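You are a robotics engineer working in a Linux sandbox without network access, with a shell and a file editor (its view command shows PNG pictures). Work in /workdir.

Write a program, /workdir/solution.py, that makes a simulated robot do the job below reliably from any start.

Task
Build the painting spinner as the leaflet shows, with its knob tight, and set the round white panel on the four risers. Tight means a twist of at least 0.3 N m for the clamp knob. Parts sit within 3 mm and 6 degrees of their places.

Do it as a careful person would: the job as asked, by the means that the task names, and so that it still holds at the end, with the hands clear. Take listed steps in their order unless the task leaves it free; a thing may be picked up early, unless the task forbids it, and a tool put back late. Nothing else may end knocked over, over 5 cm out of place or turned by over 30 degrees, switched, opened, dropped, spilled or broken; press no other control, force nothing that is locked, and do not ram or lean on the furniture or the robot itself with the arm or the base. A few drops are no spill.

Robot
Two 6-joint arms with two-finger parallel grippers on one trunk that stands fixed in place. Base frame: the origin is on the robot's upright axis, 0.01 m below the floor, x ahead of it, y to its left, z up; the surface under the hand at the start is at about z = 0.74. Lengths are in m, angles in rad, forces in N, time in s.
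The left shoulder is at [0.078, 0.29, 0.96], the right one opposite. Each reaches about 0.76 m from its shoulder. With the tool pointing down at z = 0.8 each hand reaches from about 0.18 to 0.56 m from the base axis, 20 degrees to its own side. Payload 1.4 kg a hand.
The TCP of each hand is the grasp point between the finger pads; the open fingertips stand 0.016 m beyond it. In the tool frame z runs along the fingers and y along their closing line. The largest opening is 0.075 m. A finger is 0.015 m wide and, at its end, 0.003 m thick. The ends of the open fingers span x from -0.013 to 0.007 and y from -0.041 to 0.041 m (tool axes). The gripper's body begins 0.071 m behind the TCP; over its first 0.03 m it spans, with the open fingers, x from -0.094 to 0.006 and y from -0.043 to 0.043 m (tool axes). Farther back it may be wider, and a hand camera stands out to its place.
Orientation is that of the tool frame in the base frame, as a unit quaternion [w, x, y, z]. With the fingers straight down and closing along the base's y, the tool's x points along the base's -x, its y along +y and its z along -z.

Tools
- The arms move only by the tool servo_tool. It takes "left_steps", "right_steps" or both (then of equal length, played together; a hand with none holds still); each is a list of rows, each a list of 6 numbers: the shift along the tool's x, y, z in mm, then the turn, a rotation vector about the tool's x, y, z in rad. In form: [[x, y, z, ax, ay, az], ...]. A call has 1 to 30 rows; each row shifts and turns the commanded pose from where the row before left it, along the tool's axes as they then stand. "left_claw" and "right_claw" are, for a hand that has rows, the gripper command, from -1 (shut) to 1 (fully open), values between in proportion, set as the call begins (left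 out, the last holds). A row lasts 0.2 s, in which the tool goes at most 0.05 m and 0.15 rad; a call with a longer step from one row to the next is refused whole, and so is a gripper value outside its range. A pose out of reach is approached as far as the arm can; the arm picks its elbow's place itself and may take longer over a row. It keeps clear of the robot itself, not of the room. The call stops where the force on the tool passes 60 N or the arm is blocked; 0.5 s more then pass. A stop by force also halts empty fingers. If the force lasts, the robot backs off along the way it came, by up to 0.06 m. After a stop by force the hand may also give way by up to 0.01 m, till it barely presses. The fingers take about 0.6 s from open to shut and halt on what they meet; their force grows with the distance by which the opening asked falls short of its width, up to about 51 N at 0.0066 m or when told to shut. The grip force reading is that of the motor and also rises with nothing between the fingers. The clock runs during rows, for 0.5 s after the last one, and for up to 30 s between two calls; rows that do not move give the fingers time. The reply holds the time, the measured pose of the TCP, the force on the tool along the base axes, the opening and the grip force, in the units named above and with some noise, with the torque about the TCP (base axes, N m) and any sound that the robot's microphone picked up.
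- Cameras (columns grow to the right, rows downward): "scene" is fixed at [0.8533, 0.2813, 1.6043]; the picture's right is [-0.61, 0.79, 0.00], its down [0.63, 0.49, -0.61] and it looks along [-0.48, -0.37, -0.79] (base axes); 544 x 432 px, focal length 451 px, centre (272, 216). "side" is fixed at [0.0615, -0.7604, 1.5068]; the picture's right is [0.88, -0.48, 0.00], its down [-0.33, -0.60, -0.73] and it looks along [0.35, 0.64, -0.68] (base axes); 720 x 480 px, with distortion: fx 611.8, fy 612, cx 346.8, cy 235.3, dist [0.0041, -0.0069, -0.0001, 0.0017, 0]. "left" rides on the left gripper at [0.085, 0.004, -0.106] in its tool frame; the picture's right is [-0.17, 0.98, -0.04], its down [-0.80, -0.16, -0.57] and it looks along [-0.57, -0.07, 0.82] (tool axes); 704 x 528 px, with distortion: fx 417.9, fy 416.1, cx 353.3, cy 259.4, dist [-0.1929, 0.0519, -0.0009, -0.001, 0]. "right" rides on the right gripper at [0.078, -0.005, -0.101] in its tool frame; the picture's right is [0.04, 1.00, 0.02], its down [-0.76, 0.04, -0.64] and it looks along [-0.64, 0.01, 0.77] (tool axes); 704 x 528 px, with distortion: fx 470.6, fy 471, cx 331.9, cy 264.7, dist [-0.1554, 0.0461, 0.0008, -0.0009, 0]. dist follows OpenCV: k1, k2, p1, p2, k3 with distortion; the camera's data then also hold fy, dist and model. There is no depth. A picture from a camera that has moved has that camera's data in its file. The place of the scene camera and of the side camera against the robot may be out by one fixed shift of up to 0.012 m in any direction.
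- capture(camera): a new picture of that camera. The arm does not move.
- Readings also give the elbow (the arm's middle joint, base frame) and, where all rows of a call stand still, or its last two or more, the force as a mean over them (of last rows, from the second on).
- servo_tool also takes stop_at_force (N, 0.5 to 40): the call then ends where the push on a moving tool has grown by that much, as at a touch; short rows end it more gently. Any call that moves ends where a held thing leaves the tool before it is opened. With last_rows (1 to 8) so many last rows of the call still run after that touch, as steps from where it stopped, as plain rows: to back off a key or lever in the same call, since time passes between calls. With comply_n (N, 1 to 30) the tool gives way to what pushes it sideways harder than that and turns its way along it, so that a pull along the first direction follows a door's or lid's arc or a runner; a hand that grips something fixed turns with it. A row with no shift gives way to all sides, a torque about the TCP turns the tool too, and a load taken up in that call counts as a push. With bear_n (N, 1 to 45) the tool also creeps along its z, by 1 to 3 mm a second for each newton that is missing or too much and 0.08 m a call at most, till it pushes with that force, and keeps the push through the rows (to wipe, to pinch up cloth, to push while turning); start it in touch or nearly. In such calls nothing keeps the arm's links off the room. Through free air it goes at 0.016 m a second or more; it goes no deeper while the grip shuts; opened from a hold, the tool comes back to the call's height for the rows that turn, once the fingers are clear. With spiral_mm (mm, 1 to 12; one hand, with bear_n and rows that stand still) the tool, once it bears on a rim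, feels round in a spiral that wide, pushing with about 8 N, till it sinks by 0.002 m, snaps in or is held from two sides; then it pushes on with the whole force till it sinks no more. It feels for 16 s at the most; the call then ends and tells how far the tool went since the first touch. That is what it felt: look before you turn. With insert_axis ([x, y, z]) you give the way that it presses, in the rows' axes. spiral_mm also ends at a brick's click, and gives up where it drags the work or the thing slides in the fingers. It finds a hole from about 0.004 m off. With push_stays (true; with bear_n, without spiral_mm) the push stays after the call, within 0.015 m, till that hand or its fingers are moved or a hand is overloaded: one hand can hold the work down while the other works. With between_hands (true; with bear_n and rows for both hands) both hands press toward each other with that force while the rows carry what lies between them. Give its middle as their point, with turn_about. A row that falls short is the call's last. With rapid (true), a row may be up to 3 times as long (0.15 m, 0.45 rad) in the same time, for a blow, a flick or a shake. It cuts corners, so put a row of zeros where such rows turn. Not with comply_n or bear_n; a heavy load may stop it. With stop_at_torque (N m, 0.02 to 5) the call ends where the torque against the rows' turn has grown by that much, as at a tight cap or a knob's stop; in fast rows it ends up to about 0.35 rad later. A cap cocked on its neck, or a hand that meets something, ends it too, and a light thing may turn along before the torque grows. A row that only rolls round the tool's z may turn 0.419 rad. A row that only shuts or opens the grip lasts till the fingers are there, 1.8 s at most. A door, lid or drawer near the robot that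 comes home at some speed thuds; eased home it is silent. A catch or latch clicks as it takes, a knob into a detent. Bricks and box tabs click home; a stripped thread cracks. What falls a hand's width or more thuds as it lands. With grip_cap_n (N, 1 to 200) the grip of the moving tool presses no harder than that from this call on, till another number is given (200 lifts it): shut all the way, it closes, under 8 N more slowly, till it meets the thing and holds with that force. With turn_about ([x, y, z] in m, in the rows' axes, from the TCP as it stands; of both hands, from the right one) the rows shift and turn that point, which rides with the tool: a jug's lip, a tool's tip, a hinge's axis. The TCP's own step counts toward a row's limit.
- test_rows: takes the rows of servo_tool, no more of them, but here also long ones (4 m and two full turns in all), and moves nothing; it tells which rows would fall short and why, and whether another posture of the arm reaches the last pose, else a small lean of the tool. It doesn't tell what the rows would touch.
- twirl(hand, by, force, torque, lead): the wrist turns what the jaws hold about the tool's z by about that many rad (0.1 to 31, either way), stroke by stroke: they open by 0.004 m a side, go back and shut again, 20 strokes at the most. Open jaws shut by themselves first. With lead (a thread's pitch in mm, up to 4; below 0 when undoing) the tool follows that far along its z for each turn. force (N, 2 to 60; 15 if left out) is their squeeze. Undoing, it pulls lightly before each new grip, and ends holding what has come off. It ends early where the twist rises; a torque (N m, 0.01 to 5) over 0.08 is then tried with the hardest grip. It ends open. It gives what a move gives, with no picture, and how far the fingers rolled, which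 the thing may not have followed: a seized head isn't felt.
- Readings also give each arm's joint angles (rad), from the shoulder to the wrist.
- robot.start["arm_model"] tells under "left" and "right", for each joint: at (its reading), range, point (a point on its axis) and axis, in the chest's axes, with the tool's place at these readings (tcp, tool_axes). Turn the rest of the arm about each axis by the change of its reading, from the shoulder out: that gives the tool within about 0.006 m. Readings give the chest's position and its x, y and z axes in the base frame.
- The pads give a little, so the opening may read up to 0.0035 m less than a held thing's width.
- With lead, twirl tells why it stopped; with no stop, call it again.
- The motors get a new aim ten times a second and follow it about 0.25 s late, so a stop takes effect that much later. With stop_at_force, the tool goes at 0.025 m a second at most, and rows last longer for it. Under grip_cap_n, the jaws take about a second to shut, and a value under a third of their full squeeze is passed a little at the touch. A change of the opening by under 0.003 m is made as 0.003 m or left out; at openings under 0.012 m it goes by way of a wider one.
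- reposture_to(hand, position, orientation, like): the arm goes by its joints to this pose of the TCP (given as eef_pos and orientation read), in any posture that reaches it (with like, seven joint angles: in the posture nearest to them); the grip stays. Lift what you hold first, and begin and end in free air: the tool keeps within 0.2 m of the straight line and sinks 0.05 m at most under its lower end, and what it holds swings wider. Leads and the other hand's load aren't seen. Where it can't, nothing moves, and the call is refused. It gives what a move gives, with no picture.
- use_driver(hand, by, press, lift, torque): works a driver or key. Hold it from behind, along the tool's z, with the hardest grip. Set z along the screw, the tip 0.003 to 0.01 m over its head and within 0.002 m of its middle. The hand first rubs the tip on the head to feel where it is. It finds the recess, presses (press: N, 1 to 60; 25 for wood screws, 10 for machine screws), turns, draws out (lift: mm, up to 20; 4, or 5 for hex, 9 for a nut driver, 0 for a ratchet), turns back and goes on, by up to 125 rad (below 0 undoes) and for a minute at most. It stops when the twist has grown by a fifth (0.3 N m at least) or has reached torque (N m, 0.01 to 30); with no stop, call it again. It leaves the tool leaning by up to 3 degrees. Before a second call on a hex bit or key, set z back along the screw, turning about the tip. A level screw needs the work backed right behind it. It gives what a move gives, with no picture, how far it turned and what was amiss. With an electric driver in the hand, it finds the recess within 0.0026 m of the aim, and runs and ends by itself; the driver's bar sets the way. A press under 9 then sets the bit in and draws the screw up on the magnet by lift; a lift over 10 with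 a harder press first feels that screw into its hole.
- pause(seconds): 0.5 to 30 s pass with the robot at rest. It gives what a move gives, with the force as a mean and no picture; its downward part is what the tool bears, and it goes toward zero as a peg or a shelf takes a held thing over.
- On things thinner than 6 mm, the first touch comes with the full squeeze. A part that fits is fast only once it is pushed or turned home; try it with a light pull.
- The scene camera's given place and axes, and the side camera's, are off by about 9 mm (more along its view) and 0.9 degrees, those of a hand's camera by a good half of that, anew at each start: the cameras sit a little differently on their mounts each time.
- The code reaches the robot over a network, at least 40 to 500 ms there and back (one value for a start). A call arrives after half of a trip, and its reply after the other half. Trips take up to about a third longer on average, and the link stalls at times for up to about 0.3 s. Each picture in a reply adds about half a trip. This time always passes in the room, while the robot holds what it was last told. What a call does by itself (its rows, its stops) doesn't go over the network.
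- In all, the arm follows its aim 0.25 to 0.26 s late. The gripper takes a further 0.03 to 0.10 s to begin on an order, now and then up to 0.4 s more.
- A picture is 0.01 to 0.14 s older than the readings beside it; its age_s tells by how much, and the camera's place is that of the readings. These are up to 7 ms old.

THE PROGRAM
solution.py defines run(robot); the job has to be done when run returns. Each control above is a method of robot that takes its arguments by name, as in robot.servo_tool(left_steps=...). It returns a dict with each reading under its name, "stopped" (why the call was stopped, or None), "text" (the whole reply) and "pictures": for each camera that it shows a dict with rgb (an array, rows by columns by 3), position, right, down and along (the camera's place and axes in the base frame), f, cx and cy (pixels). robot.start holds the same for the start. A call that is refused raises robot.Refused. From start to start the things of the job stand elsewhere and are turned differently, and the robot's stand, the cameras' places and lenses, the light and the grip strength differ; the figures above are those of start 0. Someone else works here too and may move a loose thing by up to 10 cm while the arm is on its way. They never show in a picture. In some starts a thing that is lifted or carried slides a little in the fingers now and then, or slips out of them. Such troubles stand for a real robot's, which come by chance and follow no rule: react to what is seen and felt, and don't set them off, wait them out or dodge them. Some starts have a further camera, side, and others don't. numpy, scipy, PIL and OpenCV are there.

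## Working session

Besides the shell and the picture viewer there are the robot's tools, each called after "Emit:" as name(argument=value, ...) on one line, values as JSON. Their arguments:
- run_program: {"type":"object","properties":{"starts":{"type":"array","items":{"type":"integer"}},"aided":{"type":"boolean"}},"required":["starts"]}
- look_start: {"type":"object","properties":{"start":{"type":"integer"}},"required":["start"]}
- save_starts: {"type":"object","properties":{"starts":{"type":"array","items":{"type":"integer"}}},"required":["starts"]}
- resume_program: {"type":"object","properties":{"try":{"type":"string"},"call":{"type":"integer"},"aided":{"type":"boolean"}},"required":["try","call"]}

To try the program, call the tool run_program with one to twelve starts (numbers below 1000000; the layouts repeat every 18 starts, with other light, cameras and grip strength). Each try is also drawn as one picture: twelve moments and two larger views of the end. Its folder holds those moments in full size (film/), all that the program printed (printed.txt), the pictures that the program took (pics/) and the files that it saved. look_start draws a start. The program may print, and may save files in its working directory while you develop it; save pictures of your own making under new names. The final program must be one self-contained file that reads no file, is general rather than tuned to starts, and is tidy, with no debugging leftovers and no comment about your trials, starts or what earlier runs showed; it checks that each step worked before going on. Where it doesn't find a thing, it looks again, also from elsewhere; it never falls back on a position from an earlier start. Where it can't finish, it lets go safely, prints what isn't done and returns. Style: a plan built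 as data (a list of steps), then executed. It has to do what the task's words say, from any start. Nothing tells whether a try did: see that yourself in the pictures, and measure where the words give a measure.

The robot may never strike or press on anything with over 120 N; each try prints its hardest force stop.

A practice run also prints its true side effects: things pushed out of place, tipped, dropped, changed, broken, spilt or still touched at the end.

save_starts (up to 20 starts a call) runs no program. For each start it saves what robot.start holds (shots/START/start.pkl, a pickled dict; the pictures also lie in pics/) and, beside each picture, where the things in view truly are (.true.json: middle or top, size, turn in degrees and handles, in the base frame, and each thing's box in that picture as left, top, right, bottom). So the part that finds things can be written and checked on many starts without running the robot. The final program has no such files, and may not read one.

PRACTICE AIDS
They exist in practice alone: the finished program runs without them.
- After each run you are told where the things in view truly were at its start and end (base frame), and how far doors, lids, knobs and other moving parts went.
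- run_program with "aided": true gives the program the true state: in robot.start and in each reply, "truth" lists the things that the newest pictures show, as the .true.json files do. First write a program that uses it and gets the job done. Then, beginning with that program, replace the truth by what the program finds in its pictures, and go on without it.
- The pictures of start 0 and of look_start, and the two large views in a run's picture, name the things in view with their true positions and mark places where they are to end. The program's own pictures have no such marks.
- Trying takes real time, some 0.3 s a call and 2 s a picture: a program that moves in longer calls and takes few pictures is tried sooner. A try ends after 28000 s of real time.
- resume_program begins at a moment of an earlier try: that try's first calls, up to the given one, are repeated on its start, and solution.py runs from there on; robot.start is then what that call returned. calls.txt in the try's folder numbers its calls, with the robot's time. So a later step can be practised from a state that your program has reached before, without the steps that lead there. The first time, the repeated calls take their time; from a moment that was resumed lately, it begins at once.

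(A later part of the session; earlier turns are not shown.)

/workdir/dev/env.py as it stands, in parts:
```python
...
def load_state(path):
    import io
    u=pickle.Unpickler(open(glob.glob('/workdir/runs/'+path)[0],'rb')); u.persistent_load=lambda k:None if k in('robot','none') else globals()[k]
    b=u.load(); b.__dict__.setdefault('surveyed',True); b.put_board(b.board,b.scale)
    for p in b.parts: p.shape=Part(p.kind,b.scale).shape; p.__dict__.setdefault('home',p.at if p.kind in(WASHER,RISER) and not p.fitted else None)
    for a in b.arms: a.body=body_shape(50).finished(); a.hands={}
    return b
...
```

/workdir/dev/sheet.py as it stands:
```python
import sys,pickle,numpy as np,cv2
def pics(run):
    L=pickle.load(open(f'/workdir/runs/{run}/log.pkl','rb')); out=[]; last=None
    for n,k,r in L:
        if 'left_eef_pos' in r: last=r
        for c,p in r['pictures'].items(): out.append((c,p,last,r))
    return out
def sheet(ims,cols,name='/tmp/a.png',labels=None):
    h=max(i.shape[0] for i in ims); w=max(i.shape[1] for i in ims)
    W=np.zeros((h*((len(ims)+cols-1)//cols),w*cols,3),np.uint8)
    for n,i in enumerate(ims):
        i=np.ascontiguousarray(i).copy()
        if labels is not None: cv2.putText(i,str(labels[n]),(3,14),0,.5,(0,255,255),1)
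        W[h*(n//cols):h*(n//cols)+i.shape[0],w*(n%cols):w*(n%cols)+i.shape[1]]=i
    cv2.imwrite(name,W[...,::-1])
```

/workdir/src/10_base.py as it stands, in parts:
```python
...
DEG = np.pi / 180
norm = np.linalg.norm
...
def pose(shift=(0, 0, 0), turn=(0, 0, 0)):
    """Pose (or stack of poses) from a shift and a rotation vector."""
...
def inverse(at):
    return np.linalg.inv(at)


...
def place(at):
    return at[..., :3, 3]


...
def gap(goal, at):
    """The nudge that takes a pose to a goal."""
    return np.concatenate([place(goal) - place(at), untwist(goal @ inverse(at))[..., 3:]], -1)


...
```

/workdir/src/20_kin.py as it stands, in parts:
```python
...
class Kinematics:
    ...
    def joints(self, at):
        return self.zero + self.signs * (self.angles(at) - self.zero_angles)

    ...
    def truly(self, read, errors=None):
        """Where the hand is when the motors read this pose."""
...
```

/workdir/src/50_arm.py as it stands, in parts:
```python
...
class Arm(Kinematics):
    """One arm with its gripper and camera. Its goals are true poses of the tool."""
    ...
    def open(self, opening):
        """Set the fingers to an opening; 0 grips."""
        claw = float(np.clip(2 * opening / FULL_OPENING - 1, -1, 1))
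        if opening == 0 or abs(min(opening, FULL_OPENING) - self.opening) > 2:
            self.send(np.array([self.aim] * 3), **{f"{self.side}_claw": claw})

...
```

```bash
cd /workdir && ls && wc -l src/*.py && ls runs | tail -30 && cat src/20_kin.py
```

```text
build.py
dev
hist
pics
runs
shots
solution.py
src
start0
tt.py
   138 src/10_base.py
   105 src/20_kin.py
   241 src/30_shapes.py
   266 src/40_vision.py
   128 src/45_parts.py
   180 src/50_arm.py
   290 src/60_bench.py
   194 src/65_finder.py
   377 src/70_hands.py
   668 src/80_build.py
    46 src/90_run.py
  2633 total
042_start198
042_start199
042_start200
042_start201
043_start192
043_start195
043_start196
043_start202
043_start203
043_start204
043_start205
043_start206
043_start207
043_start209
043_start210
043_start214
044_start210
045_start216
045_start217
045_start218
045_start219
045_start220
045_start221
045_start222
045_start224
045_start225
045_start228
045_start230
045_start232
S

# ---------------------------------------------------------------- kinematics

class Kinematics:
    """An arm's geometry, and the errors by which its hand is not where the motors say."""

    # Expected size of the errors: joint zeros, joint sag, place of the arm, place of the hand.
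    ERROR_SIZE = np.r_[np.array([1, 1.5, 1.5, 3, 2.5, 2]) * DEG,
                       np.array([.001, .1, .15, .6, .6, .3]) * DEG,
                       [8] * 3, [.4 * DEG] * 3, [1] * 3, [.4 * DEG] * 3]
    LINK_WEIGHTS = np.array([0, 14, 10, 8, 0, 10])
    STIFFNESS = np.array([8, 8, 8, 1, 1, 1])  # of the joints, against each other

    def __init__(self, start, side):
        model = start["arm_model"][side]
        chest = pose(np.array(start["chest position"]) * 1000)
        chest[:3, :3] = np.array(start["chest axes"]).T
        real = np.ptp(model["range"], axis=1) > 0
        self.zero = np.array(model["at"])[real]
        self.limits = np.array(model["range"])[real]
        self.points = carry(chest, np.array(model["point"])[real] * 1000)
        self.axes = unit(np.array(model["axis"])[real] @ chest[:3, :3].T)
        tool = pose(np.array(model["tcp"]) * 1000)
        tool[:3, :3] = np.array(model["tool_axes"]).T
        self.tool = twist(untwist(chest @ tool))
        self.root, shoulder, elbow, wrist = self.points[:4]
        knuckle = self.points[5] + self.axes[5] * dot(self.points[4] - self.points[5], self.axes[5])
        self.knuckle = carry(inverse(self.tool), knuckle[None])
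        self.shoulder = norm((shoulder - self.root)[:2]), shoulder[2]
        self.lengths = norm(elbow - shoulder), norm(wrist - elbow), norm(knuckle - wrist)
        across = np.cross(Z, level(heading(knuckle - self.root)))
        along = self.tool[:3, 2]
        self.signs = np.sign(dot(self.axes, np.array(
            [Z, across, across, across, np.cross(along, across), along])))
        self.zero_angles = self.angles(self.tool)
        self.errors = np.zeros(len(self.ERROR_SIZE))

    def angles(self, at):
        """Heading, shoulder, elbow, wrist pitch, sideways lean and roll for a tool pose."""
        upper, fore, stub = self.lengths
        knuckle = carry(at, self.knuckle)[..., 0, :]
        along = at[..., :3, 2]
        azimuth = heading(knuckle - self.root)
        out = level(azimuth)
        across = np.cross(Z, out)
        pitch = np.pi - np.arctan2(dot(along, out), -along[..., 2])
        far = dot(knuckle - self.root, out) - self.shoulder[0] - stub * np.sin(pitch)
        high = knuckle[..., 2] - self.shoulder[1] - stub * np.cos(pitch)
        cosine = (far ** 2 + high ** 2 - upper ** 2 - fore ** 2) / (2 * upper * fore)
        elbow = np.arccos(np.clip(cosine, -1, 1))
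        shoulder = np.arctan2(far, high) - np.arctan2(fore * np.sin(elbow), upper + fore * np.cos(elbow))
        hinge = unit(np.cross(along, across))
        roll = np.arctan2(dot(at[..., :3, 1], hinge), -dot(at[..., :3, 0], hinge))
        lean = np.arcsin(np.clip(dot(along, across), -1, 1))
        return np.stack([azimuth, shoulder, elbow, pitch - shoulder - elbow, lean, roll], -1)

    def joints(self, at):
        return self.zero + self.signs * (self.angles(at) - self.zero_angles)

    def slack(self, q):
        """How far the joints are from their ends and the elbow from being straight."""
        bend = self.signs[2] * (q[..., 2] - self.zero[2]) + self.zero_angles[2]
        ends = np.minimum(q - self.limits[:, 0], self.limits[:, 1] - q).min(-1)
        return np.minimum(ends, (bend - .2) / 2)

    def chain(self, q):
        """Tool pose, and each joint's point and axis."""
        total, points, axes = np.broadcast_to(np.eye(4), q.shape[:-1] + (4, 4)), [], []
        turns = about(self.points, self.axes * (q - self.zero)[..., None])
        for i in range(6):
            points.append(carry(total, self.points[i:i + 1])[..., 0, :])
            axes.append(total[..., :3, :3] @ self.axes[i])
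            total = total @ turns[..., i, :, :]
        return total @ self.tool, np.stack(points, -2), np.stack(axes, -2)

    def forward(self, q):
        return self.chain(q)[0]

    def pressing(self, at, depth):
        """The pose, lower by some depth, to aim at so that the soft arm pushes straight down at the given one."""
        tool, points, axes = self.chain(self.joints(at))
        slopes = np.concatenate([np.cross(axes, place(tool)[..., None, :] - points), axes], -1)
        give = (slopes * (slopes[..., 2] / self.STIFFNESS)[..., None]).sum(-2)
        return nudged(at, -depth * give / give[..., 2:3])

    def truly(self, read, errors=None):
        """Where the hand is when the motors read this pose."""
        errors = self.errors if errors is None else errors
        q = self.joints(read)
        tool, points, axes = self.chain(q)
        ends = np.concatenate([points[..., 1:, :], place(tool)[..., None, :]], -2)
        levers = ((points + ends) / 2)[..., None, :, :] - points[..., :, None, :]
        loads = np.triu(np.ones((6, 6))) * self.LINK_WEIGHTS / 1000
        torques = dot(np.cross((levers * loads[..., None]).sum(-2), -Z), axes)
        bent = self.forward(q + errors[..., :6] + errors[..., 6:12] * torques)
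        return (pose(self.root) @ twist(errors[..., 12:18]) @ pose(-self.root)
                @ bent @ inverse(tool) @ read @ twist(errors[..., 18:]))

    def reading_for(self, true):
        """What the motors have to read for the hand to be at this pose."""
        read = true
        for _ in range(3):
            read = read @ inverse(self.truly(read)) @ true
        return read
```

```bash
cd /workdir && cat src/60_bench.py
```

```text
# ---------------------------------------------------------------- the bench

# First looks: a point on the board, the camera's distance, and the tool's yaw and pitch.
SURVEY = {
    "right": ((-20, 0, 380, 0, 0), (-20, -120, 330, 50, -10), (0, -320, 400, 40, 0), (0, -280, 350, 0, 0),
              (-20, -60, 300, -50, 10), (0, 0, 300, 0, 20), (0, 40, 280, 40, -10), (0, 160, 320, -20, 0),
              (0, 0, 280, -20, -20)),
    "left": ((-20, 100, 400, 0, 0), (0, 60, 320, -40, 10), (0, 120, 320, 50, 10), (0, 0, 330, 0, 20),
             (-110, 220, 300, 0, -10), (90, 250, 300, 0, -10), (90, 420, 300, -40, -10), (-110, 420, 300, -60, -10),
             (30, 480, 340, -80, -10), (-40, 470, 340, 0, -10)),
}


class Bench:
    """Where everything is, and how to move and look about among it."""

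    TRUNK = trunk_shape()
    HAND_WOBBLE = leeway(.5, .15)  # what the arms' error model leaves unexplained
    BOARD_DOUBT = np.array([60, 60, 20, 1e-5, 1e-5, .2, .05])  # of its pose and the kit's scale

    def __init__(self, robot):
        self.robot = robot
        self.arms = [Arm(robot, side) for side in ("right", "left")]
        self.parts, self.sightings = [], []
        self.surveyed = False
        self.put_board(pose((480, -120, 750)), .96)

    def put_board(self, at, scale):
        """Note the board's pose. The foot may slide, so it is a landmark only in the survey."""
        self.board, self.scale = at, scale
        self.board_shape = self.landmarks = board_shape().finished(scale)
        self.room_shape = room_shape(scale, clutter=0 if self.surveyed else 110)
        if not self.surveyed:
            self.landmarks = board_shape().join(foot_shape(), np.eye(4)).finished(scale)

    def on_board(self, point):
        return carry(self.board, self.scale * np.array([point], float))[0]

    def other(self, arm):
        return self.arms[arm is self.arms[0]]

    def things(self, without=()):
        """Shape and pose of the board and of the parts that lie about."""
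        held = [arm.load for arm in self.arms]
        return [(self.board_shape, self.board)] + [
            (part.shape, part.at) for part in self.parts
            if not part.lost and part not in held and part not in without]

    def in_sight(self, without=()):
        """Shape and pose of all that may hide a thing from a camera, the hands apart."""
        return self.things(without) + [
            (arm.load.shape, arm.load_at) for arm in self.arms if arm.load and arm.load not in without]

    # ---- moving

    def room_for(self, shape, poses, without=()):
        things = self.things(without) + [(self.room_shape, self.board)]
        return np.min([shape.apart(poses, *thing) for thing in things], axis=0)

    def room_at(self, arm, tools, opening=None, without=()):
        """The gap round the hand and the wrist at these tool poses."""
        hand, read = arm.hand(opening), arm.reading(tools)
        wrist = carry(tools @ inverse(read), arm.bones(arm.joints(read))[:, -3:])
        gaps = [shape.distance(carry(inverse(at), wrist)).min(1) - 42
                for shape, at in self.things() + [(self.room_shape, self.board)]]
        return np.min(gaps + [self.room_for(hand, tools, without), hand.apart(read, self.TRUNK, np.eye(4))], axis=0)

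    def room_between(self, arm, q, shapes, other_at=None):
        """The gap to the other arm, for these joint angles and what the arm carries there."""
        other = self.other(arm)
        other_at = other.at if other_at is None else other_at
        own, theirs = arm.bones(q), other.bones(other.joints(other.reading(other_at)))
        gaps = [norm(own[:, :, None] - theirs, axis=3).min((1, 2)) - 110,
                other.hand().distance(carry(inverse(other_at), own)).min(1) - 60]
        for shape, poses in shapes:
            gaps.append(shape.apart(poses, other.hand(), other_at, 50.) - 10)
            gaps.append(shape.distance(carry(inverse(poses), theirs)).min(1) - 60)
            if other.load:
                gaps.append(shape.apart(poses, other.load.shape, other_at @ inverse(other.grip)))
        return np.min(gaps, axis=0)

    def room_along(self, arm, start, goal):
        """The gap round the arm and its load on the way between two postures."""
        q = np.linspace(start, goal, 3 + int(np.abs((goal - start) * [30, 30, 25, 15, 15, 9]).max()))
        tools = nudged(arm.truly(arm.forward(q)), arm.trim)
        shapes = [(arm.hand(), tools)]
        if arm.load:
            shapes.append((arm.load.shape, tools @ inverse(arm.grip)))
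        gaps = [self.room_at(arm, tools), self.room_between(arm, q, shapes)]
        return np.min(gaps + [self.room_for(*shape) for shape in shapes[1:]], axis=0)

    def retreats(self, arm, read, sideways):
        """Chains of postures that lead up and away from a reading, at once or after a step to the side."""
        q, inward = arm.joints(read), -level(heading(place(read) - arm.root))
        shifts = np.array([[up * Z + back * inward] for up, back in ((50, 0), (60, 50), (120, 30), (150, 110))])
        reared = q - np.outer((10 * DEG, 22 * DEG), arm.signs[1] * np.eye(6)[1])
        tucked = np.r_[q[0], self.parked(arm)[1:5], q[5]]
        ways = list(arm.joints(pose(shifts) @ read))
        for far, direction in product((35, 70), level(np.arange(8) * 45 * DEG)) if sideways else ():
            ways.append(arm.joints(pose(far * direction + np.outer((5, 60, 110), Z)) @ read))
        ways = [way for way in ways if arm.slack(way).min() > .03]
        return [[q, *way] for way in ([], *ways, *reared[:, None], [tucked])]

    def parked(self, arm):
        yaw = np.sign(arm.root[1]) * 10 * DEG
        return arm.joints(pose(arm.root + 250 * level(yaw) + 70 * Z) @ pointing(yaw, 10 * DEG))

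    def route(self, arm, read):
        """The shortest chain of postures to a reading that keeps well clear, or at least clear."""
        known = {}

        def is_clear(chain):
            for a, b in zip(chain, chain[1:]):
                if (*a, *b) not in known:
                    known[(*a, *b)] = self.room_along(arm, a, b)
                gaps = known[(*a, *b)]
                needed, rise = margin, (1 if sideways else 4) * np.arange(len(gaps)) - 2
                if np.array_equal(a, starts[0][0]):
                    needed = np.minimum(needed, gaps[0] + rise)
                if np.array_equal(b, ends[0][0]):
                    needed = np.minimum(needed, gaps[-1] + rise[::-1])
                if (gaps < needed).any():
                    return False
            return True

        for margin, sideways in ((22, False), (12, False), (5, False), (14, True), (5, True)):
            starts, ends = self.retreats(arm, arm.aim, sideways), self.retreats(arm, read, sideways)
            pairs = [(out, back[::-1]) for out, back in product(starts, ends) if arm.slack(back[0]) > 0]
            pairs.sort(key=lambda pair: np.sqrt(norm(np.diff(pair[0] + pair[1], axis=0), axis=1)).sum())
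            for out, back in pairs:
                if is_clear(out) and is_clear(back) and is_clear([out[-1], back[0]]):
                    return out[1:] + back
        raise NoWay(f"the {arm.side} arm has no clear way")

    def travel(self, arm, goal):
        """Bring the tool to a pose, round whatever is in the way."""
        for q in self.route(arm, arm.reading(goal)):
            arm.swing(q)
        arm.allow_for_lag()

    def park(self, arm):
        goal = arm.truly(arm.forward(self.parked(arm)))
        if norm(place(goal) - place(arm.at)) > 20:
            self.travel(arm, goal)

    # ---- looking

    def face(self, arm, point, distance, yaw=0, pitch=0, drawback=lambda tool: 0):
        """Turn a camera to a point, as nearly as wished as there is reach and room; yaw and pitch are in degrees."""
        choices = grid(span(80, 20) * DEG, np.arange(-30, 41, 10) * DEG, distance * np.array([1, 1.2, 1.5, 2]))
        sight = unit(FINGER[2] + 8 * X - place(arm.lens))
        tools = (pose(point) @ pointing(heading(point - arm.root) + choices[:, 0], choices[:, 1])
                 @ pose(-place(arm.lens) - choices[:, 2:] * sight))
        costs = 3 * norm((choices - [yaw * DEG, pitch * DEG, distance]) * [1, 2, 1.5 / distance], axis=1)
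        q = arm.joints(arm.reading(tools))
        costs[arm.slack(q) < .08] = np.inf
        extra = cache(lambda i: drawback(tools[i]) if self.room_along(arm, q[i], q[i]).min() >= 22 else np.inf)
        for _ in range(6):
            index, _ = cheapest(costs, extra, len(q))
            if index:
                with suppress(NoWay):
                    return self.travel(arm, tools[index])
                costs[index] = np.inf
        raise NoWay(f"the {arm.side} arm can't get a view")

    def look_at(self, arm, point, *how):
        self.face(arm, point, *how)
        return self.look(arm)

    def look(self, arm, at_load=False):
        """Take a picture, and learn from the board in it where the hand truly is."""
        view = arm.picture()
        arm.trim = np.zeros(6)
        view.at = arm.at @ arm.lens
        for each in self.arms:
            view.mask(each.hand(), each.at)
            if each.load and not at_load:
                view.mask(each.load.shape, each.load_at)
        view.arm, view.read = arm, arm.read
        self.register(view)
        return view

    def fit_board(self, view, sway, others):
        """The board's pose in a picture, sought the more widely the less the arm is known and the worse it fits."""
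        known = sum(sighting[0] is view.arm for sighting in self.sightings) >= 5
        freedom = sway @ leeway(3, .9) if known else sway @ leeway(12, 4) if self.sightings else leeway(22, [3, 3, 7])
        fits = [fit([view], self.landmarks, self.board, freedom, (*wide, 4, 3, 2, 1.5), others)
                for wide in ((), (14, 10, 7))]
        if not known or max(found.score for found in fits) < .45:
            guess = spot_board(view, self.board, self.scale, freedom)
            expected = self.board if known else guess
            fits.append(fit([view], self.landmarks, guess, freedom, (6, 4, 3, 2, 1.5), others, expected))
        return max(fits, key=lambda each: each.score - .02 * norm(np.linalg.solve(freedom, gap(each.at, self.board))))

    def register(self, view):
        """Fit the board to a picture, and let that correct the arm's errors."""
        arm, others = view.arm, self.things()[1:]
        tool = view.at @ inverse(arm.lens)
        if arm.load:
            others.append((arm.load.shape, tool @ inverse(arm.grip)))
        found = self.fit_board(view, lever(tool, self.board), others)
        trim = np.zeros(6)
        if found.score > .4 and found.count > 30:
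            certainty, wobble = found.certainty / 4, lever(tool, self.board) @ self.HAND_WOBBLE
            weight = np.linalg.solve(np.eye(6) + certainty @ wobble @ wobble.T, certainty)
            seen = untwist(inverse(view.at) @ found.at) / np.r_[[self.scale] * 3, 1, 1, 1]
            self.sightings.append((arm, view.read, seen, np.linalg.cholesky(weight + 1e-6 * np.eye(6))))
            self.calibrate()
            shown = arm.truly(view.read) @ arm.lens @ pose(seen[:3] * self.scale, seen[3:])
            trim = self.HAND_WOBBLE @ wobble.T @ weight @ gap(self.board, shown)
        arm.trim = trim
        view.at = nudged(arm.truly(view.read), trim) @ arm.lens
        trace_view(self, view, found, gap(view.at @ inverse(arm.lens), tool))  # dev

    def calibrate(self):
        """Find the arms' errors, the board's pose and the kit's scale that explain all sightings."""
        count = len(Arm.ERROR_SIZE)
        sizes = np.r_[Arm.ERROR_SIZE, Arm.ERROR_SIZE, self.BOARD_DOUBT * (1e-4 if self.surveyed else 1)]
        values = np.r_[self.arms[0].errors, self.arms[1].errors, np.zeros(7)] / sizes
        for rounds in range(3):
            trials = (values + np.vstack([0 * values, 1e-3 * np.eye(len(values))]))[:, None] * sizes
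            boards, scales, misses = nudged(self.board, trials[..., -7:-1]), self.scale + trials[..., -1:], []
            for index, arm in enumerate(self.arms):
                own = [sighting[1:] for sighting in self.sightings if sighting[0] is arm]
                if own:
                    read, seen, root = map(np.array, zip(*own))
                    shown = (arm.truly(read, trials[..., index * count:(index + 1) * count])
                             @ arm.lens @ pose(seen[:, :3] * scales, seen[:, 3:]))
                    misses.append(np.einsum("tni,nij->tnj", gap(boards, shown), root))
            misses = np.concatenate(misses, 1)
            if rounds:
                misses /= np.sqrt(1 + dot(misses[0], misses[0]) / 25)[:, None]
            misses = misses.reshape(len(trials), -1)
            slopes = (misses[1:] - misses[0]) / 1e-3
            values = values - np.linalg.solve(slopes @ slopes.T + np.eye(len(values)), slopes @ misses[0] + values)
        self.arms[0].errors, self.arms[1].errors, change = np.split(values * sizes, [count, 2 * count])
        self.put_board(nudged(self.board, change[:6]), self.scale + change[6])

    def find_board(self):
        """Place the board roughly by its blue foot, in the first pictures or in further ones."""
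        views = [View(picture) for picture in self.robot.start["pictures"].values()]
        for arm in self.arms:
            self.park(arm)
        for inward in (15, 35, 55, 0):
            spot, merit = spot_foot(views, place(self.board)[2])
            if merit > 1.4:
                return self.put_board(pose(spot), self.scale)
            for arm in self.arms:
                q = self.parked(arm)
                arm.swing(q - np.sign(arm.root[1]) * inward * DEG * np.eye(6)[0])
                views.append(arm.picture())
                arm.swing(q)
        raise Trouble("the spinner's foot is not to be seen")

    def look_round(self):
        """Pictures of the whole table from many sides."""
        views = []
        for arm in self.arms:
            self.park(self.other(arm))
            for x, y, *how in SURVEY[arm.side]:
                views.append(self.look_at(arm, self.on_board((x, y, 0)), *how))
        return views

    def nearer_arm(self, point):
        return min(self.arms, key=lambda arm: norm(point - arm.root) + 1000 * (arm.load is not None))

    def look_from_sides(self, point, distance, pitch=0):
        """Pictures of a point from three sides."""
        arm = self.nearer_arm(point)
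        self.park(self.other(arm))
        arm.open(FULL_OPENING)
        return [self.look_at(arm, point, distance, yaw, pitch) for yaw in (-40, 0, 40)]

    def survey(self):
        """Look over the table, and calibrate the arms by that."""
        self.find_board()
        views = self.look_round()
        for view in views:
            self.sightings = [sighting for sighting in self.sightings if sighting[1] is not view.read]
            view.at = view.arm.truly(view.read) @ view.arm.lens
            self.register(view)
        for arm in self.arms:
            arm.trim = np.zeros(6)
            if sum(sighting[0] is arm for sighting in self.sightings) < 5:
                raise Trouble(f"the {arm.side} camera doesn't make out the board")
        self.surveyed = True
        self.put_board(self.board, self.scale)
        return views
```

```bash
cd /workdir && cat dev/env.py && ls runs/045_start220/states | head -30 && W=170 dev/tr 045_start220 0 110 | head -70
```

```text
import glob,pickle,os,sys,time
sys.path.insert(0,'/workdir/dev')
for _f in sorted(glob.glob('/workdir/src/[1-8]*.py')): exec(compile(open(_f).read(),_f,'exec'))
from truths import truth,STARTS
from sheet import sheet
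np.set_printoptions(precision=2,suppress=True,linewidth=200)
def start(s): return pickle.load(open(f'/workdir/shots/{s}/start.pkl','rb'))
def toolpose(r,h):
    w,x,y,z=r[h+'_orientation']; return pose(np.array(r[h+'_eef_pos'])*1e3,Rotation.from_quat([x,y,z,w]).as_rotvec())
def show(v,items,z=1,mask=False):
    im=v.image*(.6+.4*v.clear[...,None]/255) +(1-v.clear[...,None]/255)*[0,0,50] if mask else v.image
    im=cv2.resize(im.clip(0,255).astype(np.uint8),None,fx=z,fy=z,interpolation=cv2.INTER_CUBIC)
    for it in items:
        for u in v.outline(it[0],it[1])[1]: cv2.circle(im,tuple(np.round(((u+.5)*z-.5)*16).astype(int)),11,it[2] if len(it)>2 else (0,255,0),-1,cv2.LINE_AA,4)
    return im
def zoom(v,items,p,mm=50,size=240):
    z=float(np.clip(size/(2*mm*v.focal[0]/norm(place(v.at)-p)),.5,6)); u=v.project(np.array(p)[None])[0]
    return cv2.getRectSubPix(show(v,items,z),(size,size),tuple(np.clip(u,0,[v.image.shape[1]-1,v.image.shape[0]-1])*z))[::-1,::-1]
def trace(*a): print(*a)
def trace_view(b,v,f,g): print(v.arm.side[0],'sc %.2f n%d'%(f.score,f.count),'chg %.1f %.2f'%(norm(g[:3]),norm(g[3:])/DEG),'trim %.1f %.2f'%(norm(v.arm.trim[:3]),norm(v.arm.trim[3:])/DEG),'s%.4f'%b.scale,place(b.board).round(1))
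def load_state(path):
    import io
    u=pickle.Unpickler(open(glob.glob('/workdir/runs/'+path)[0],'rb')); u.persistent_load=lambda k:None if k in('robot','none') else globals()[k]
    b=u.load(); b.__dict__.setdefault('surveyed',True); b.put_board(b.board,b.scale)
    for p in b.parts: p.shape=Part(p.kind,b.scale).shape; p.__dict__.setdefault('home',p.at if p.kind in(WASHER,RISER) and not p.fitted else None)
    for a in b.arms: a.body=body_shape(50).finished(); a.hands={}
    return b
def load_view(path):
    d=pickle.load(open(glob.glob(path if path[0]=='/' else '/workdir/runs/'+path)[0],'rb'))
    v=View(dict(d['pic'],rgb=cv2.imdecode(d['png'],1))); v.at=d['at']; v.clear=(cv2.imdecode(d['clear'],0)>0).astype(np.uint8)*255; v.d=d
    return v
def why(b,a,p,tool,op=None):
    poses=np.concatenate([raised(tool,[3,8]),backed(raised(tool,3),[20,APPROACH])]); h=a.hand(op or min(75,p.width+SPREAD)); read=a.reading(poses)
    wrist=carry(poses@inverse(read),a.bones(a.joints(read))[:,-3:])
    for n,s,at in [('board',b.board_shape,b.board),('room',b.room_shape,b.board)]+[(q.kind.name,q.shape,q.at) for q in b.parts if q is not p and q.at is not None]:
        g=h.apart(poses,s,at); w=s.distance(carry(inverse(at),wrist)).min(1)-42
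        if min(g.min(),w.min())<8: print('  ',n,g,w)
    print('   trunk',h.apart(read,b.TRUNK,np.eye(4)))
SURVEYS=[1,3,6,8,9,12,13,14,16,25]
def survey_of(s,run='013',redo=False):
    d=f'/workdir/runs/{run}_start{s}'; b=load_state(f'{run}_start{s}/states/42.pkl'); vs=[load_view(f) for f in sorted(glob.glob(d+'/views/*.pkl'))]
    T=pickle.load(open(d+'/truth.pkl','rb'))
    if redo:
        b.sightings=[]; b.surveyed=False; b.put_board(pose(place(b.board)+[10,5,5]),.96)
        for a in b.arms: a.errors=a.errors*0
        for v in vs*2:
            v.arm=b.arms[v.d['side']=='left']; v.read=v.d['read']; b.sightings=[x for x in b.sightings if x[1] is not v.read]; v.at=v.arm.truly(v.read)@v.arm.lens; b.register(v)
    r=np.array(sorted(t['centre'] for t in T if 'riser' in t['name']))*1e3; f=[t for t in T if 'foot' in t['name']][0]
    W=b.board@inverse(pose([f['centre'][0]*1e3,f['centre'][1]*1e3,f['foot_top_z'][0]*1e3],Z*heading(r[-1]-r[0])))
    for t in T: t['p']=carry(W,np.array([t['centre']])*1e3)[0]
    return b,vs,T,norm(r[-1]-r[0])/165
def servo(run):
    out=[]
    with open(f'/workdir/runs/{run}/servo.pkl','rb') as f:
        while True:
            try: out.append(pickle.load(f))
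            except EOFError: return out
def why(b,a,p,grip,at=None):
    at=p.at if at is None else at; tool=at@grip
    poses=np.concatenate([raised(tool,[3,13,28]),backed(raised(tool,3),[20,APPROACH])]); h=a.hand(min(75,p.width(grip)+9)); read=a.reading(poses)
    wrist=carry(poses@inverse(read),a.bones(a.joints(read))[:,-3:]); out=[]
    for n,s,w in [('board',b.board_shape,b.board),('room',b.room_shape,b.board)]+[(q.kind.name,q.shape,q.at) for q in b.parts if q is not p and q.at is not None]:
        g=h.apart(poses,s,w); ww=s.distance(carry(inverse(w),wrist)).min(1)-42; bb=a.body.apart(poses,s,w)
        if g.min()<2.5: out.append('%s hand%s'%(n,g.round()))
        if ww.min()<2.5: out.append('%s wrist%.0f'%(n,ww.min()))
        if bb.min()<4: out.append('%s body%.0f'%(n,bb.min()))
    t=h.apart(read,b.TRUNK,np.eye(4)).min()
    if t<3: out.append('trunk %.0f'%t)
    o=a.body.distance(carry(inverse(grip),p.shape.skin)).min()
    if o<4: out.append('own %.0f'%o)
    return '; '.join(out)
def explain(b,p,n=8):
    G,D=p.grips()
    for a in b.arms:
        s=b.strain(a,p.at@G,25); c=D[:,None]+s+4*np.abs((p.at@G)[...,2,1]); print(a.side,'reachable',np.isfinite(c).sum())
        for k in np.argsort(c,axis=None)[:n]:
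            i=np.unravel_index(k,c.shape)
            if np.isfinite(c[i]): t=p.at@G[i]; print('  ',[int(x) for x in i],'c %.1f lean %.0f rel %.0f roll %.0f'%(c[i],180-tilt(t)/DEG,180-tilt(G[i])/DEG,np.arcsin(t[2,1])/DEG),'sq %.1f'%b.squeeze(a,p,p.at,G[i])[0],why(b,a,p,G[i]))
def top(b,size=520,extra=()):
    im=np.full((int(size*.62),size,3),255,np.uint8); k=size/1350
    P=lambda p:np.c_[(700-p[:,1])*k,(850-p[:,0])*k].round().astype(np.int32)
    items=[(b.board_shape,b.board,(160,160,160)),(b.room_shape,b.board,(200,200,100)),(b.TRUNK,np.eye(4),(0,0,0))]+[(p.shape,p.at,(200,0,0) if 5<tilt(p.at)/DEG<175 else (0,0,200)) for p in b.parts]+[(*e,(0,160,0)) for e in extra]
    for s,at,c in items:
        for so in s.solids: cv2.polylines(im,[cv2.convexHull(P(carry(at,so)))],True,c,1,cv2.LINE_AA)
    for p in b.parts: cv2.putText(im,p.kind.name.split()[-1][0],tuple(P(place(p.at)[None])[0]+[6,-4]),0,.4,(0,0,0))
    for a in b.arms: cv2.circle(im,tuple(P(a.root[None])[0]),3,(0,0,0),-1); cv2.circle(im,tuple(P(a.root[None])[0]),int(600*k),(220,220,220),1)
    return im
def true_of(*a): return ''
143.pkl
152.pkl
176.pkl
196.pkl
216.pkl
238.pkl
287.pkl
323.pkl
329.pkl
428.pkl
43.pkl
47.pkl
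488.pkl
542.pkl
573.pkl
587.pkl
590.pkl
625.pkl
657.pkl
683.pkl
704.pkl
724.pkl
749.pkl
775.pkl
43 fit#1 confirm foot sc .72 n1431 [520.2 -77.4 786.2] tilt .1 [.85 -.06 .37] [.72]
43 fit#2 confirm riser sc .66 n503 [402.5 -219.7 772.3] tilt .0 [.02 -.39 -.04] [.66]
43 fit#3 confirm riser sc .65 n512 [456.3 -219.7 772.4] tilt .0 [-.07 -.51 -.01] [.65]
43 fit#4 confirm riser sc .66 n496 [510.3 -219.7 772.4] tilt .0 [.01 -.67 -.01] [.66]
43 fit#5 confirm riser sc .69 n489 [564.3 -219.6 772.3] tilt .0 [.14 -.71 -.07] [.69]
43 fit#6 confirm washer sc .35 n504 [480.3 195.2 758.6] tilt .0 [.23 -1.77 -.01] [.35]
43 fit#7 found panel sc .76 n667 [541.6 -357.2 803.2] tilt .1 [True] ['pa(543 -363 795 y-65 t0)']
43 fit#8 found clamp knob sc .70 n378 [696.8 201.7 736.1] tilt .0 [True] ['kn(705 191 728 y-146 t0)']
43 fit#9 found drip shield sc .82 n899 [496.4 290. 748.4] tilt .0 [True] ['sh(508 282 741 y157 t0)']
43 fit#10 found ball bearing sc .64 n1139 [536.7 171.5 749.3] tilt .0 [True] ['be(546 163 742 y19 t0)']
43 runs on .68 .25
43 fit#11 found spinner arm sc .71 n1689 [498.6 119.6 750.3] tilt 180.0 [True] ['ar(507 112 743 y-172 t180)']
43 runs on .20 .10
43 runs on .67 .22
43 fit#12 found spinner arm sc .73 n1462 [516.8 51.9 749.7] tilt .1 [True] ['ar(524 45 743 y175 t0)']
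43 fit#13 found hub sc .53 n1081 [574. 312.1 773.9] tilt .0 [True] ['hu(584 303 766 y95 t0)']
43 fit#14 found spacer collar sc .70 n564 [606.3 235. 751.3] tilt .0 [True] ['co(616 225 744 y-126 t0)']
43 CHECKPOINT find the parts wall 209 cpu 44 rss 339
43 take spacer collar left 2.34 lean 32.00 32.00
47 fit#15 confirm spacer collar sc .19 n118 [603.7 230.3 751.3] tilt .0 [-2.58 -4.72 -0.] [.33]
47 TROUBLE put the spacer collar on the spindle the spacer collar is not where it was ['fit_part', 'take', 'reach_for', 'approach', 'refresh', 'refresh']
47 CHECKPOINT trouble wall 230 cpu 44 rss 339
56 foot .61 910 [-1.19 -.4 .69]
56 tie right .69 304 [.29 -.42 -.11 -.06 -.08 -.02]
56 tie right .69 304 [.63 .27 .05 .04 0 -.03]
56 tie right .70 302 [.01 1.81 .5 .11 -.09 .11]
70 fit#16 found spacer collar sc .48 n585 [606.4 238. 751.3] tilt .0 [True] ['co(616 225 744 y-126 t0)']
70 take spacer collar left 2.64 lean 32.00 32.00
73 fit#17 confirm spacer collar sc .42 n117 [605. 230.2 751.3] tilt .0 [-1.42 -7.75 -.02] [.45]
81 gripped 25.80 27.44 [-.87 -.86 .22 0. 0. 0.]
83 fit#18 held spacer collar sc .36 n75 [603.1 231.3 772.5] tilt 2.1 [-1.53 .14 -.2 -.29 1.46 .19]
88 foot .55 397 [.26 2.39 .2]
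88 tie left .70 91 [-2.28 -2.93 .55 0 -.41 -.46]
88 tie right .69 307 [.13 .38 -.06 .04 -.02 0.]
88 fit#19 held spacer collar sc .58 n112 [532. -76.3 860.6] tilt 1.7 [-2.92 -.1 3.67 -.14 -.77 .09]
88 lined [12.82 -.88 86.75] co(539 -86 852 y160 t3) fo(525 -84 779 y-91 t0) hu(633 252 766 y94 t0)
94 hover [-.37 -.76 68.16] 63.69 co(529 -82 834 y159 t2) fo(525 -84 779 y-91 t0)
95 sink 64.50 0 [-1.08 1.21 64.03] [2.1 -1.4 1.2]
96 sink 61.00 0 [.3 .05 62.77] [1.8 -.5 4.6]
97 sink 57.50 2.24 [1.3 -1.3 62.01] [.5 -.2 4.7]
98 sink 54.00 2.32 [1.41 -2.45 61.02] [1. .7 7.7]
98 blocked [1.41 -2.45 61.02] co(531 -83 830 y159 t3) fo(525 -84 779 y-91 t0)
101 foot .52 432 [.09 .2 .08]
101 tie left .67 128 [-2.31 -4.92 .33 .26 -.38 -.72]
101 tie right .69 307 [.05 .15 -.03 .03 -.03 0.]
101 fit#20 held spacer collar sc .61 n115 [522.4 -73. 855.] tilt .4 [-.97 -.06 1.18 -.02 -.2 .01]
101 lined [3.06 2.19 81.16] co(529 -82 847 y159 t1) fo(525 -84 779 y-91 t0) hu(633 252 766 y94 t0)
106 hover [.48 -.2 68.35] 63.69 co(527 -85 837 y159 t2) fo(525 -84 779 y-91 t0)
107 sink 64.62 0 [.33 -.81 67.23] [.3 -.1 .5]
108 sink 61.12 .00 [.66 -.66 64.77] [-.2 .2 1.1]
109 sink 57.62 .00 [.51 -1.07 61.63] [-.4 -.6 .7]
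110 sink 54.12 .00 [.7 -1.71 60.16] [.9 1.5 .7]
```

```bash
cd /workdir && cat > dev/t_cal.py <<'EOF'
exec(open('/workdir/dev/env.py').read())
def resid(b):
    out=[]
    for arm,read,seen,root in b.sightings:
        shown=arm.truly(read)@arm.lens@pose(seen[:3]*b.scale,seen[3:])
        g=gap(b.board,shown); m=g@root
        t=arm.truly(read); t2=b.board@inverse(pose(seen[:3]*b.scale,seen[3:]))@inverse(arm.lens)
        out.append((arm.side[0],norm(m),gap(t,t2),arm.joints(read)))
    return out
if __name__=='__main__':
  for r in sys.argv[1:]:
    b=load_state(r+'/states/4[23].pkl')
    print(r,'scale',b.scale,place(b.board))
    for s,m,g,q in resid(b): print(s,'%.1f'%m,g[:3].round(1),(g[3:]/DEG).round(2),(q/DEG).round())
EOF
OMP_NUM_THREADS=1 python dev/t_cal.py 045_start220 043_start202
```

```text
045_start220 scale 0.9798910306268249 [519.31 -77.33 743.46]
r 1.1 [0.4 0.6 0.6] [-0.2   0.11 -0.02] [21. 29. 70. 81. 90. -1.]
r 2.0 [-0.6 -0.6 -1.4] [ 0.1  -0.1  -0.21] [  8.  41.  62.  78.  92. -65.]
r 1.8 [0.3 0.7 2.1] [-0.17  0.08 -0.01] [-27.  24.  83.  68.  84. -53.]
r 1.2 [-0.2  0.4 -0.3] [-0.1   0.06  0.06] [-7. 33. 73. 74. 92.  2.]
r 1.8 [ 0.3 -0.8  0.6] [ 0.05 -0.03 -0.06] [ 28.  39.  76.  63. 100.  71.]
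r 1.7 [0.1 0.6 1.3] [-0.16  0.26  0.04] [ 24.  13. 110.  38.  92.   2.]
r 1.8 [ 0.3 -0.2 -0.7] [ 0.18 -0.09 -0.14] [ 20.  44.  60.  69.  85. -45.]
r 0.8 [-0.3 -0.3  0.2] [ 0.04 -0.01  0.06] [43. 46. 49. 77. 95. 26.]
r 1.6 [-0.3  0.   0.3] [0.21 0.01 0.09] [25. 60. 39. 82. 92. 23.]
l 6.2 [-2.9 -2.1  1.2] [ 0.02 -0.06 -0.41] [32. 21. 84. 64. 90. -0.]
l 8.0 [ 4.1  1.8 -0.4] [-0.06  0.4   0.51] [ 29.  53.  46.  70.  83. -45.]
l 13.2 [2.7 5.2 1.1] [ 0.47 -0.75  0.42] [39. 55. 42. 75. 98. 68.]
l 7.9 [-3.1 -2.8  1.4] [ 0.02  0.34 -0.28] [39. 34. 83. 38. 90. -1.]
l 4.3 [-1.2 -2.6 -0.1] [ 0.17 -0.02 -0.35] [26. 35. 77. 72. 89. -1.]
l 2.1 [ 0.3 -0.7 -0.2] [0.27 0.32 0.13] [14. 46. 62. 57. 89. -1.]
l 3.3 [1.7 0.1 0.9] [-0.04  0.11  0.35] [ -9.  49.  58.  61.  83. -44.]
l 9.6 [ 1.   5.3 -0. ] [0.16 0.16 1.12] [-15.  51.  41.  81.  91. -64.]
l 3.4 [ 0.1 -2.2  0.2] [ 0.56 -0.04 -0.51] [-11.  24.  87.  64.  90.   0.]
043_start202 scale 0.9806601823260562 [516.45 -77.01 742.52]
r 2.0 [0.1 1.2 1.1] [-0.27  0.2  -0.03] [21. 15. 92. 63. 90.  0.]
r 1.6 [-0.7 -0.4 -1.1] [ 0.08 -0.16 -0.18] [  8.  39.  65.  77.  91. -64.]
r 1.8 [0.4 0.9 2. ] [-0.2   0.06  0.12] [-26.  22.  83.  70.  84. -53.]
r 1.6 [-0.2  1.  -0.3] [-0.17 -0.07  0.12] [-7. 34. 70. 77. 91.  2.]
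r 1.2 [-0.1 -0.4  0.4] [ 0.11 -0.1   0.05] [ 29.  40.  73.  65. 100.  71.]
r 1.6 [ 0.3 -0.   1.3] [-0.14  0.22 -0.12] [ 25.  12. 110.  39.  92.   3.]
r 1.9 [-0.3 -0.  -0.8] [ 0.12 -0.05 -0.21] [ 21.  43.  61.  70.  84. -45.]
r 1.3 [-0.  -0.6 -0. ] [ 0.19 -0.11  0.09] [44. 48. 44. 80. 95. 27.]
r 1.6 [-0.1 -0.4  0.8] [ 0.02  0.2  -0.13] [26. 60. 38. 83. 92. 23.]
l 2.8 [-1.5 -0.5 -0.1] [ 0.02  0.09 -0.16] [29. 23. 81. 65. 89. -3.]
l 4.1 [0.8 1.1 0.7] [ 0.28 -0.29  0.09] [37. 51. 51. 71. 98. 65.]
l 5.4 [-1.6 -2.   0.2] [ 0.04  0.42 -0.18] [38. 35. 80. 39. 91. -3.]
l 2.7 [-0.7 -1.8  0.3] [ 0.21 -0.03 -0.25] [25. 37. 75. 72. 90. -2.]
l 6.2 [ 3.2  1.2 -0.1] [0.29 0.46 0.53] [13. 48. 58. 59. 90. -1.]
l 9.4 [1.7 4.5 1.2] [0.06 0.05 0.93] [-10.  52.  51.  63.  84. -44.]
l 3.1 [ 0.8 -1.3 -0.6] [-0.11 -0.06 -0.45] [ -1.  26.  93.  61.  98. -55.]
l 14.3 [ 1.9 11.5  2.9] [0.06 0.74 1.54] [-15.  54.  36.  82.  91. -64.]
l 5.5 [-0.  -3.8 -0.1] [ 0.36  0.3  -0.36] [-13.  25.  86.  65.  92.  -2.]
```

```bash
cd /workdir && cat > /tmp/c1.py <<'EOF'
__name__='x'
exec(open('/workdir/dev/t_cal.py').read())
from scipy.optimize import least_squares
for r in sys.argv[1:]:
    b=load_state(r+'/states/4[23].pkl')
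    arm=b.arms[1]
    own=[s[1:] for s in b.sightings if s[0] is arm]; read,seen,root=map(np.array,zip(*own))
    for k in (1,3,30):
        sizes=Arm.ERROR_SIZE*k
        def f(v):
            shown=arm.truly(read,v*sizes)@arm.lens@pose(seen[:,:3]*b.scale,seen[:,3:])
            return np.r_[np.einsum('ni,nij->nj',gap(b.board,shown),root).ravel(),v]
        o=least_squares(f,np.zeros(24)); m=f(o.x)[:-24].reshape(-1,6)
        print(r,k,norm(m,axis=1).round(1)); print('   ',(o.x*k).round(1))
    print((arm.errors/Arm.ERROR_SIZE).round(1))
EOF
OMP_NUM_THREADS=1 python /tmp/c1.py 045_start220 043_start202; ls runs/045_start220 runs/045_start220/film | head -40
```

```text
045_start220 1 [7.  8.2 9.2 8.5 5.  3.  3.3 8.  4.9]
    [-0.  -0.4 -2.4  3.3  0.2 -0.3  0.   1.  -1.   1.9  2.6 -0.3  0.8  0.  -2.1 -0.5 -1.3  0.   1.   1.9 -1.5  0.7 -1.3 -0.5]
045_start220 3 [7.  8.8 8.6 8.4 4.7 3.  3.  6.4 4.8]
    [-0.  -0.4 -3.1  3.6  0.3 -0.3  0.   1.  -0.9  1.5  6.5 -2.6  0.8 -0.  -3.2 -0.5 -1.3  0.   1.3  2.2 -6.4  0.9 -0.8 -0.6]
045_start220 30 [6.7 8.7 9.  8.4 4.  3.  2.4 4.1 4.5]
    [  0.   -0.2  -4.3   3.7   0.3  -0.3   0.    1.    0.6  -0.1   6.3 -78.5   0.8  -0.   -4.4  -0.5  -1.5  -0.    0.    2.3 -16.2   1.   -0.8  -0.9]
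[-0.  -0.3 -1.7  2.8  0.3 -0.2  0.   0.9 -0.5  1.7  0.9 -0.1  0.7  0.2 -1.1 -0.4 -1.3  0.  -0.6  1.2 -0.3  1.1 -1.6 -0.3]
043_start202 1 [ 4.4  5.5  5.5  3.5  4.9  6.3  5.  10.9  7.1]
    [-0.2 -3.  -0.4  3.   0.2 -0.4  0.   2.1 -0.8  1.6 -1.5 -0.3  1.5 -0.2 -2.3 -0.1 -0.6  0.1  0.7  2.2  0.2  2.7 -0.9 -0.6]
043_start202 3 [ 4.4  5.5  4.7  3.3  4.7  5.9  4.3 10.9  7.5]
    [-0.2 -4.   1.   3.   0.3 -0.5  0.   2.7 -2.9  2.1 -3.  -2.7  1.7 -0.5 -2.7  0.5  0.   0.1  1.1  3.3 -0.6  3.2 -1.3 -0.9]
043_start202 30 [ 3.4  5.8  4.6  2.4  5.1  4.8  4.6 10.   7.6]
    [ -0.1  -4.3   1.8   2.9   0.3  -0.7  -0.    3.1  -3.2   1.6  -5.  -77.5   1.7  -0.5  -2.8   0.7   0.1   0.    0.3   4.1  -4.6   3.7  -1.5  -2.6]
[-0.3 -1.9 -0.2  2.4  0.2 -0.4  0.   1.6 -0.2  1.4 -1.4 -0.   1.2 -0.1 -1.1 -0.4 -0.9  0.1  1.   1.9  0.   2.4 -0.5 -0.5]
runs/045_start220:
calls.txt
film
film.png
fits
pics
printed.txt
servo.pkl
solution.py
states
trace.txt
views

runs/045_start220/film:
00_0s.png
01_39s.png
02_104s.png
03_183s.png
04_252s.png
05_352s.png
06_509s.png
07_705s.png
08_927s.png
09_1149s.png
10_1343s.png
11_1509s.png
```

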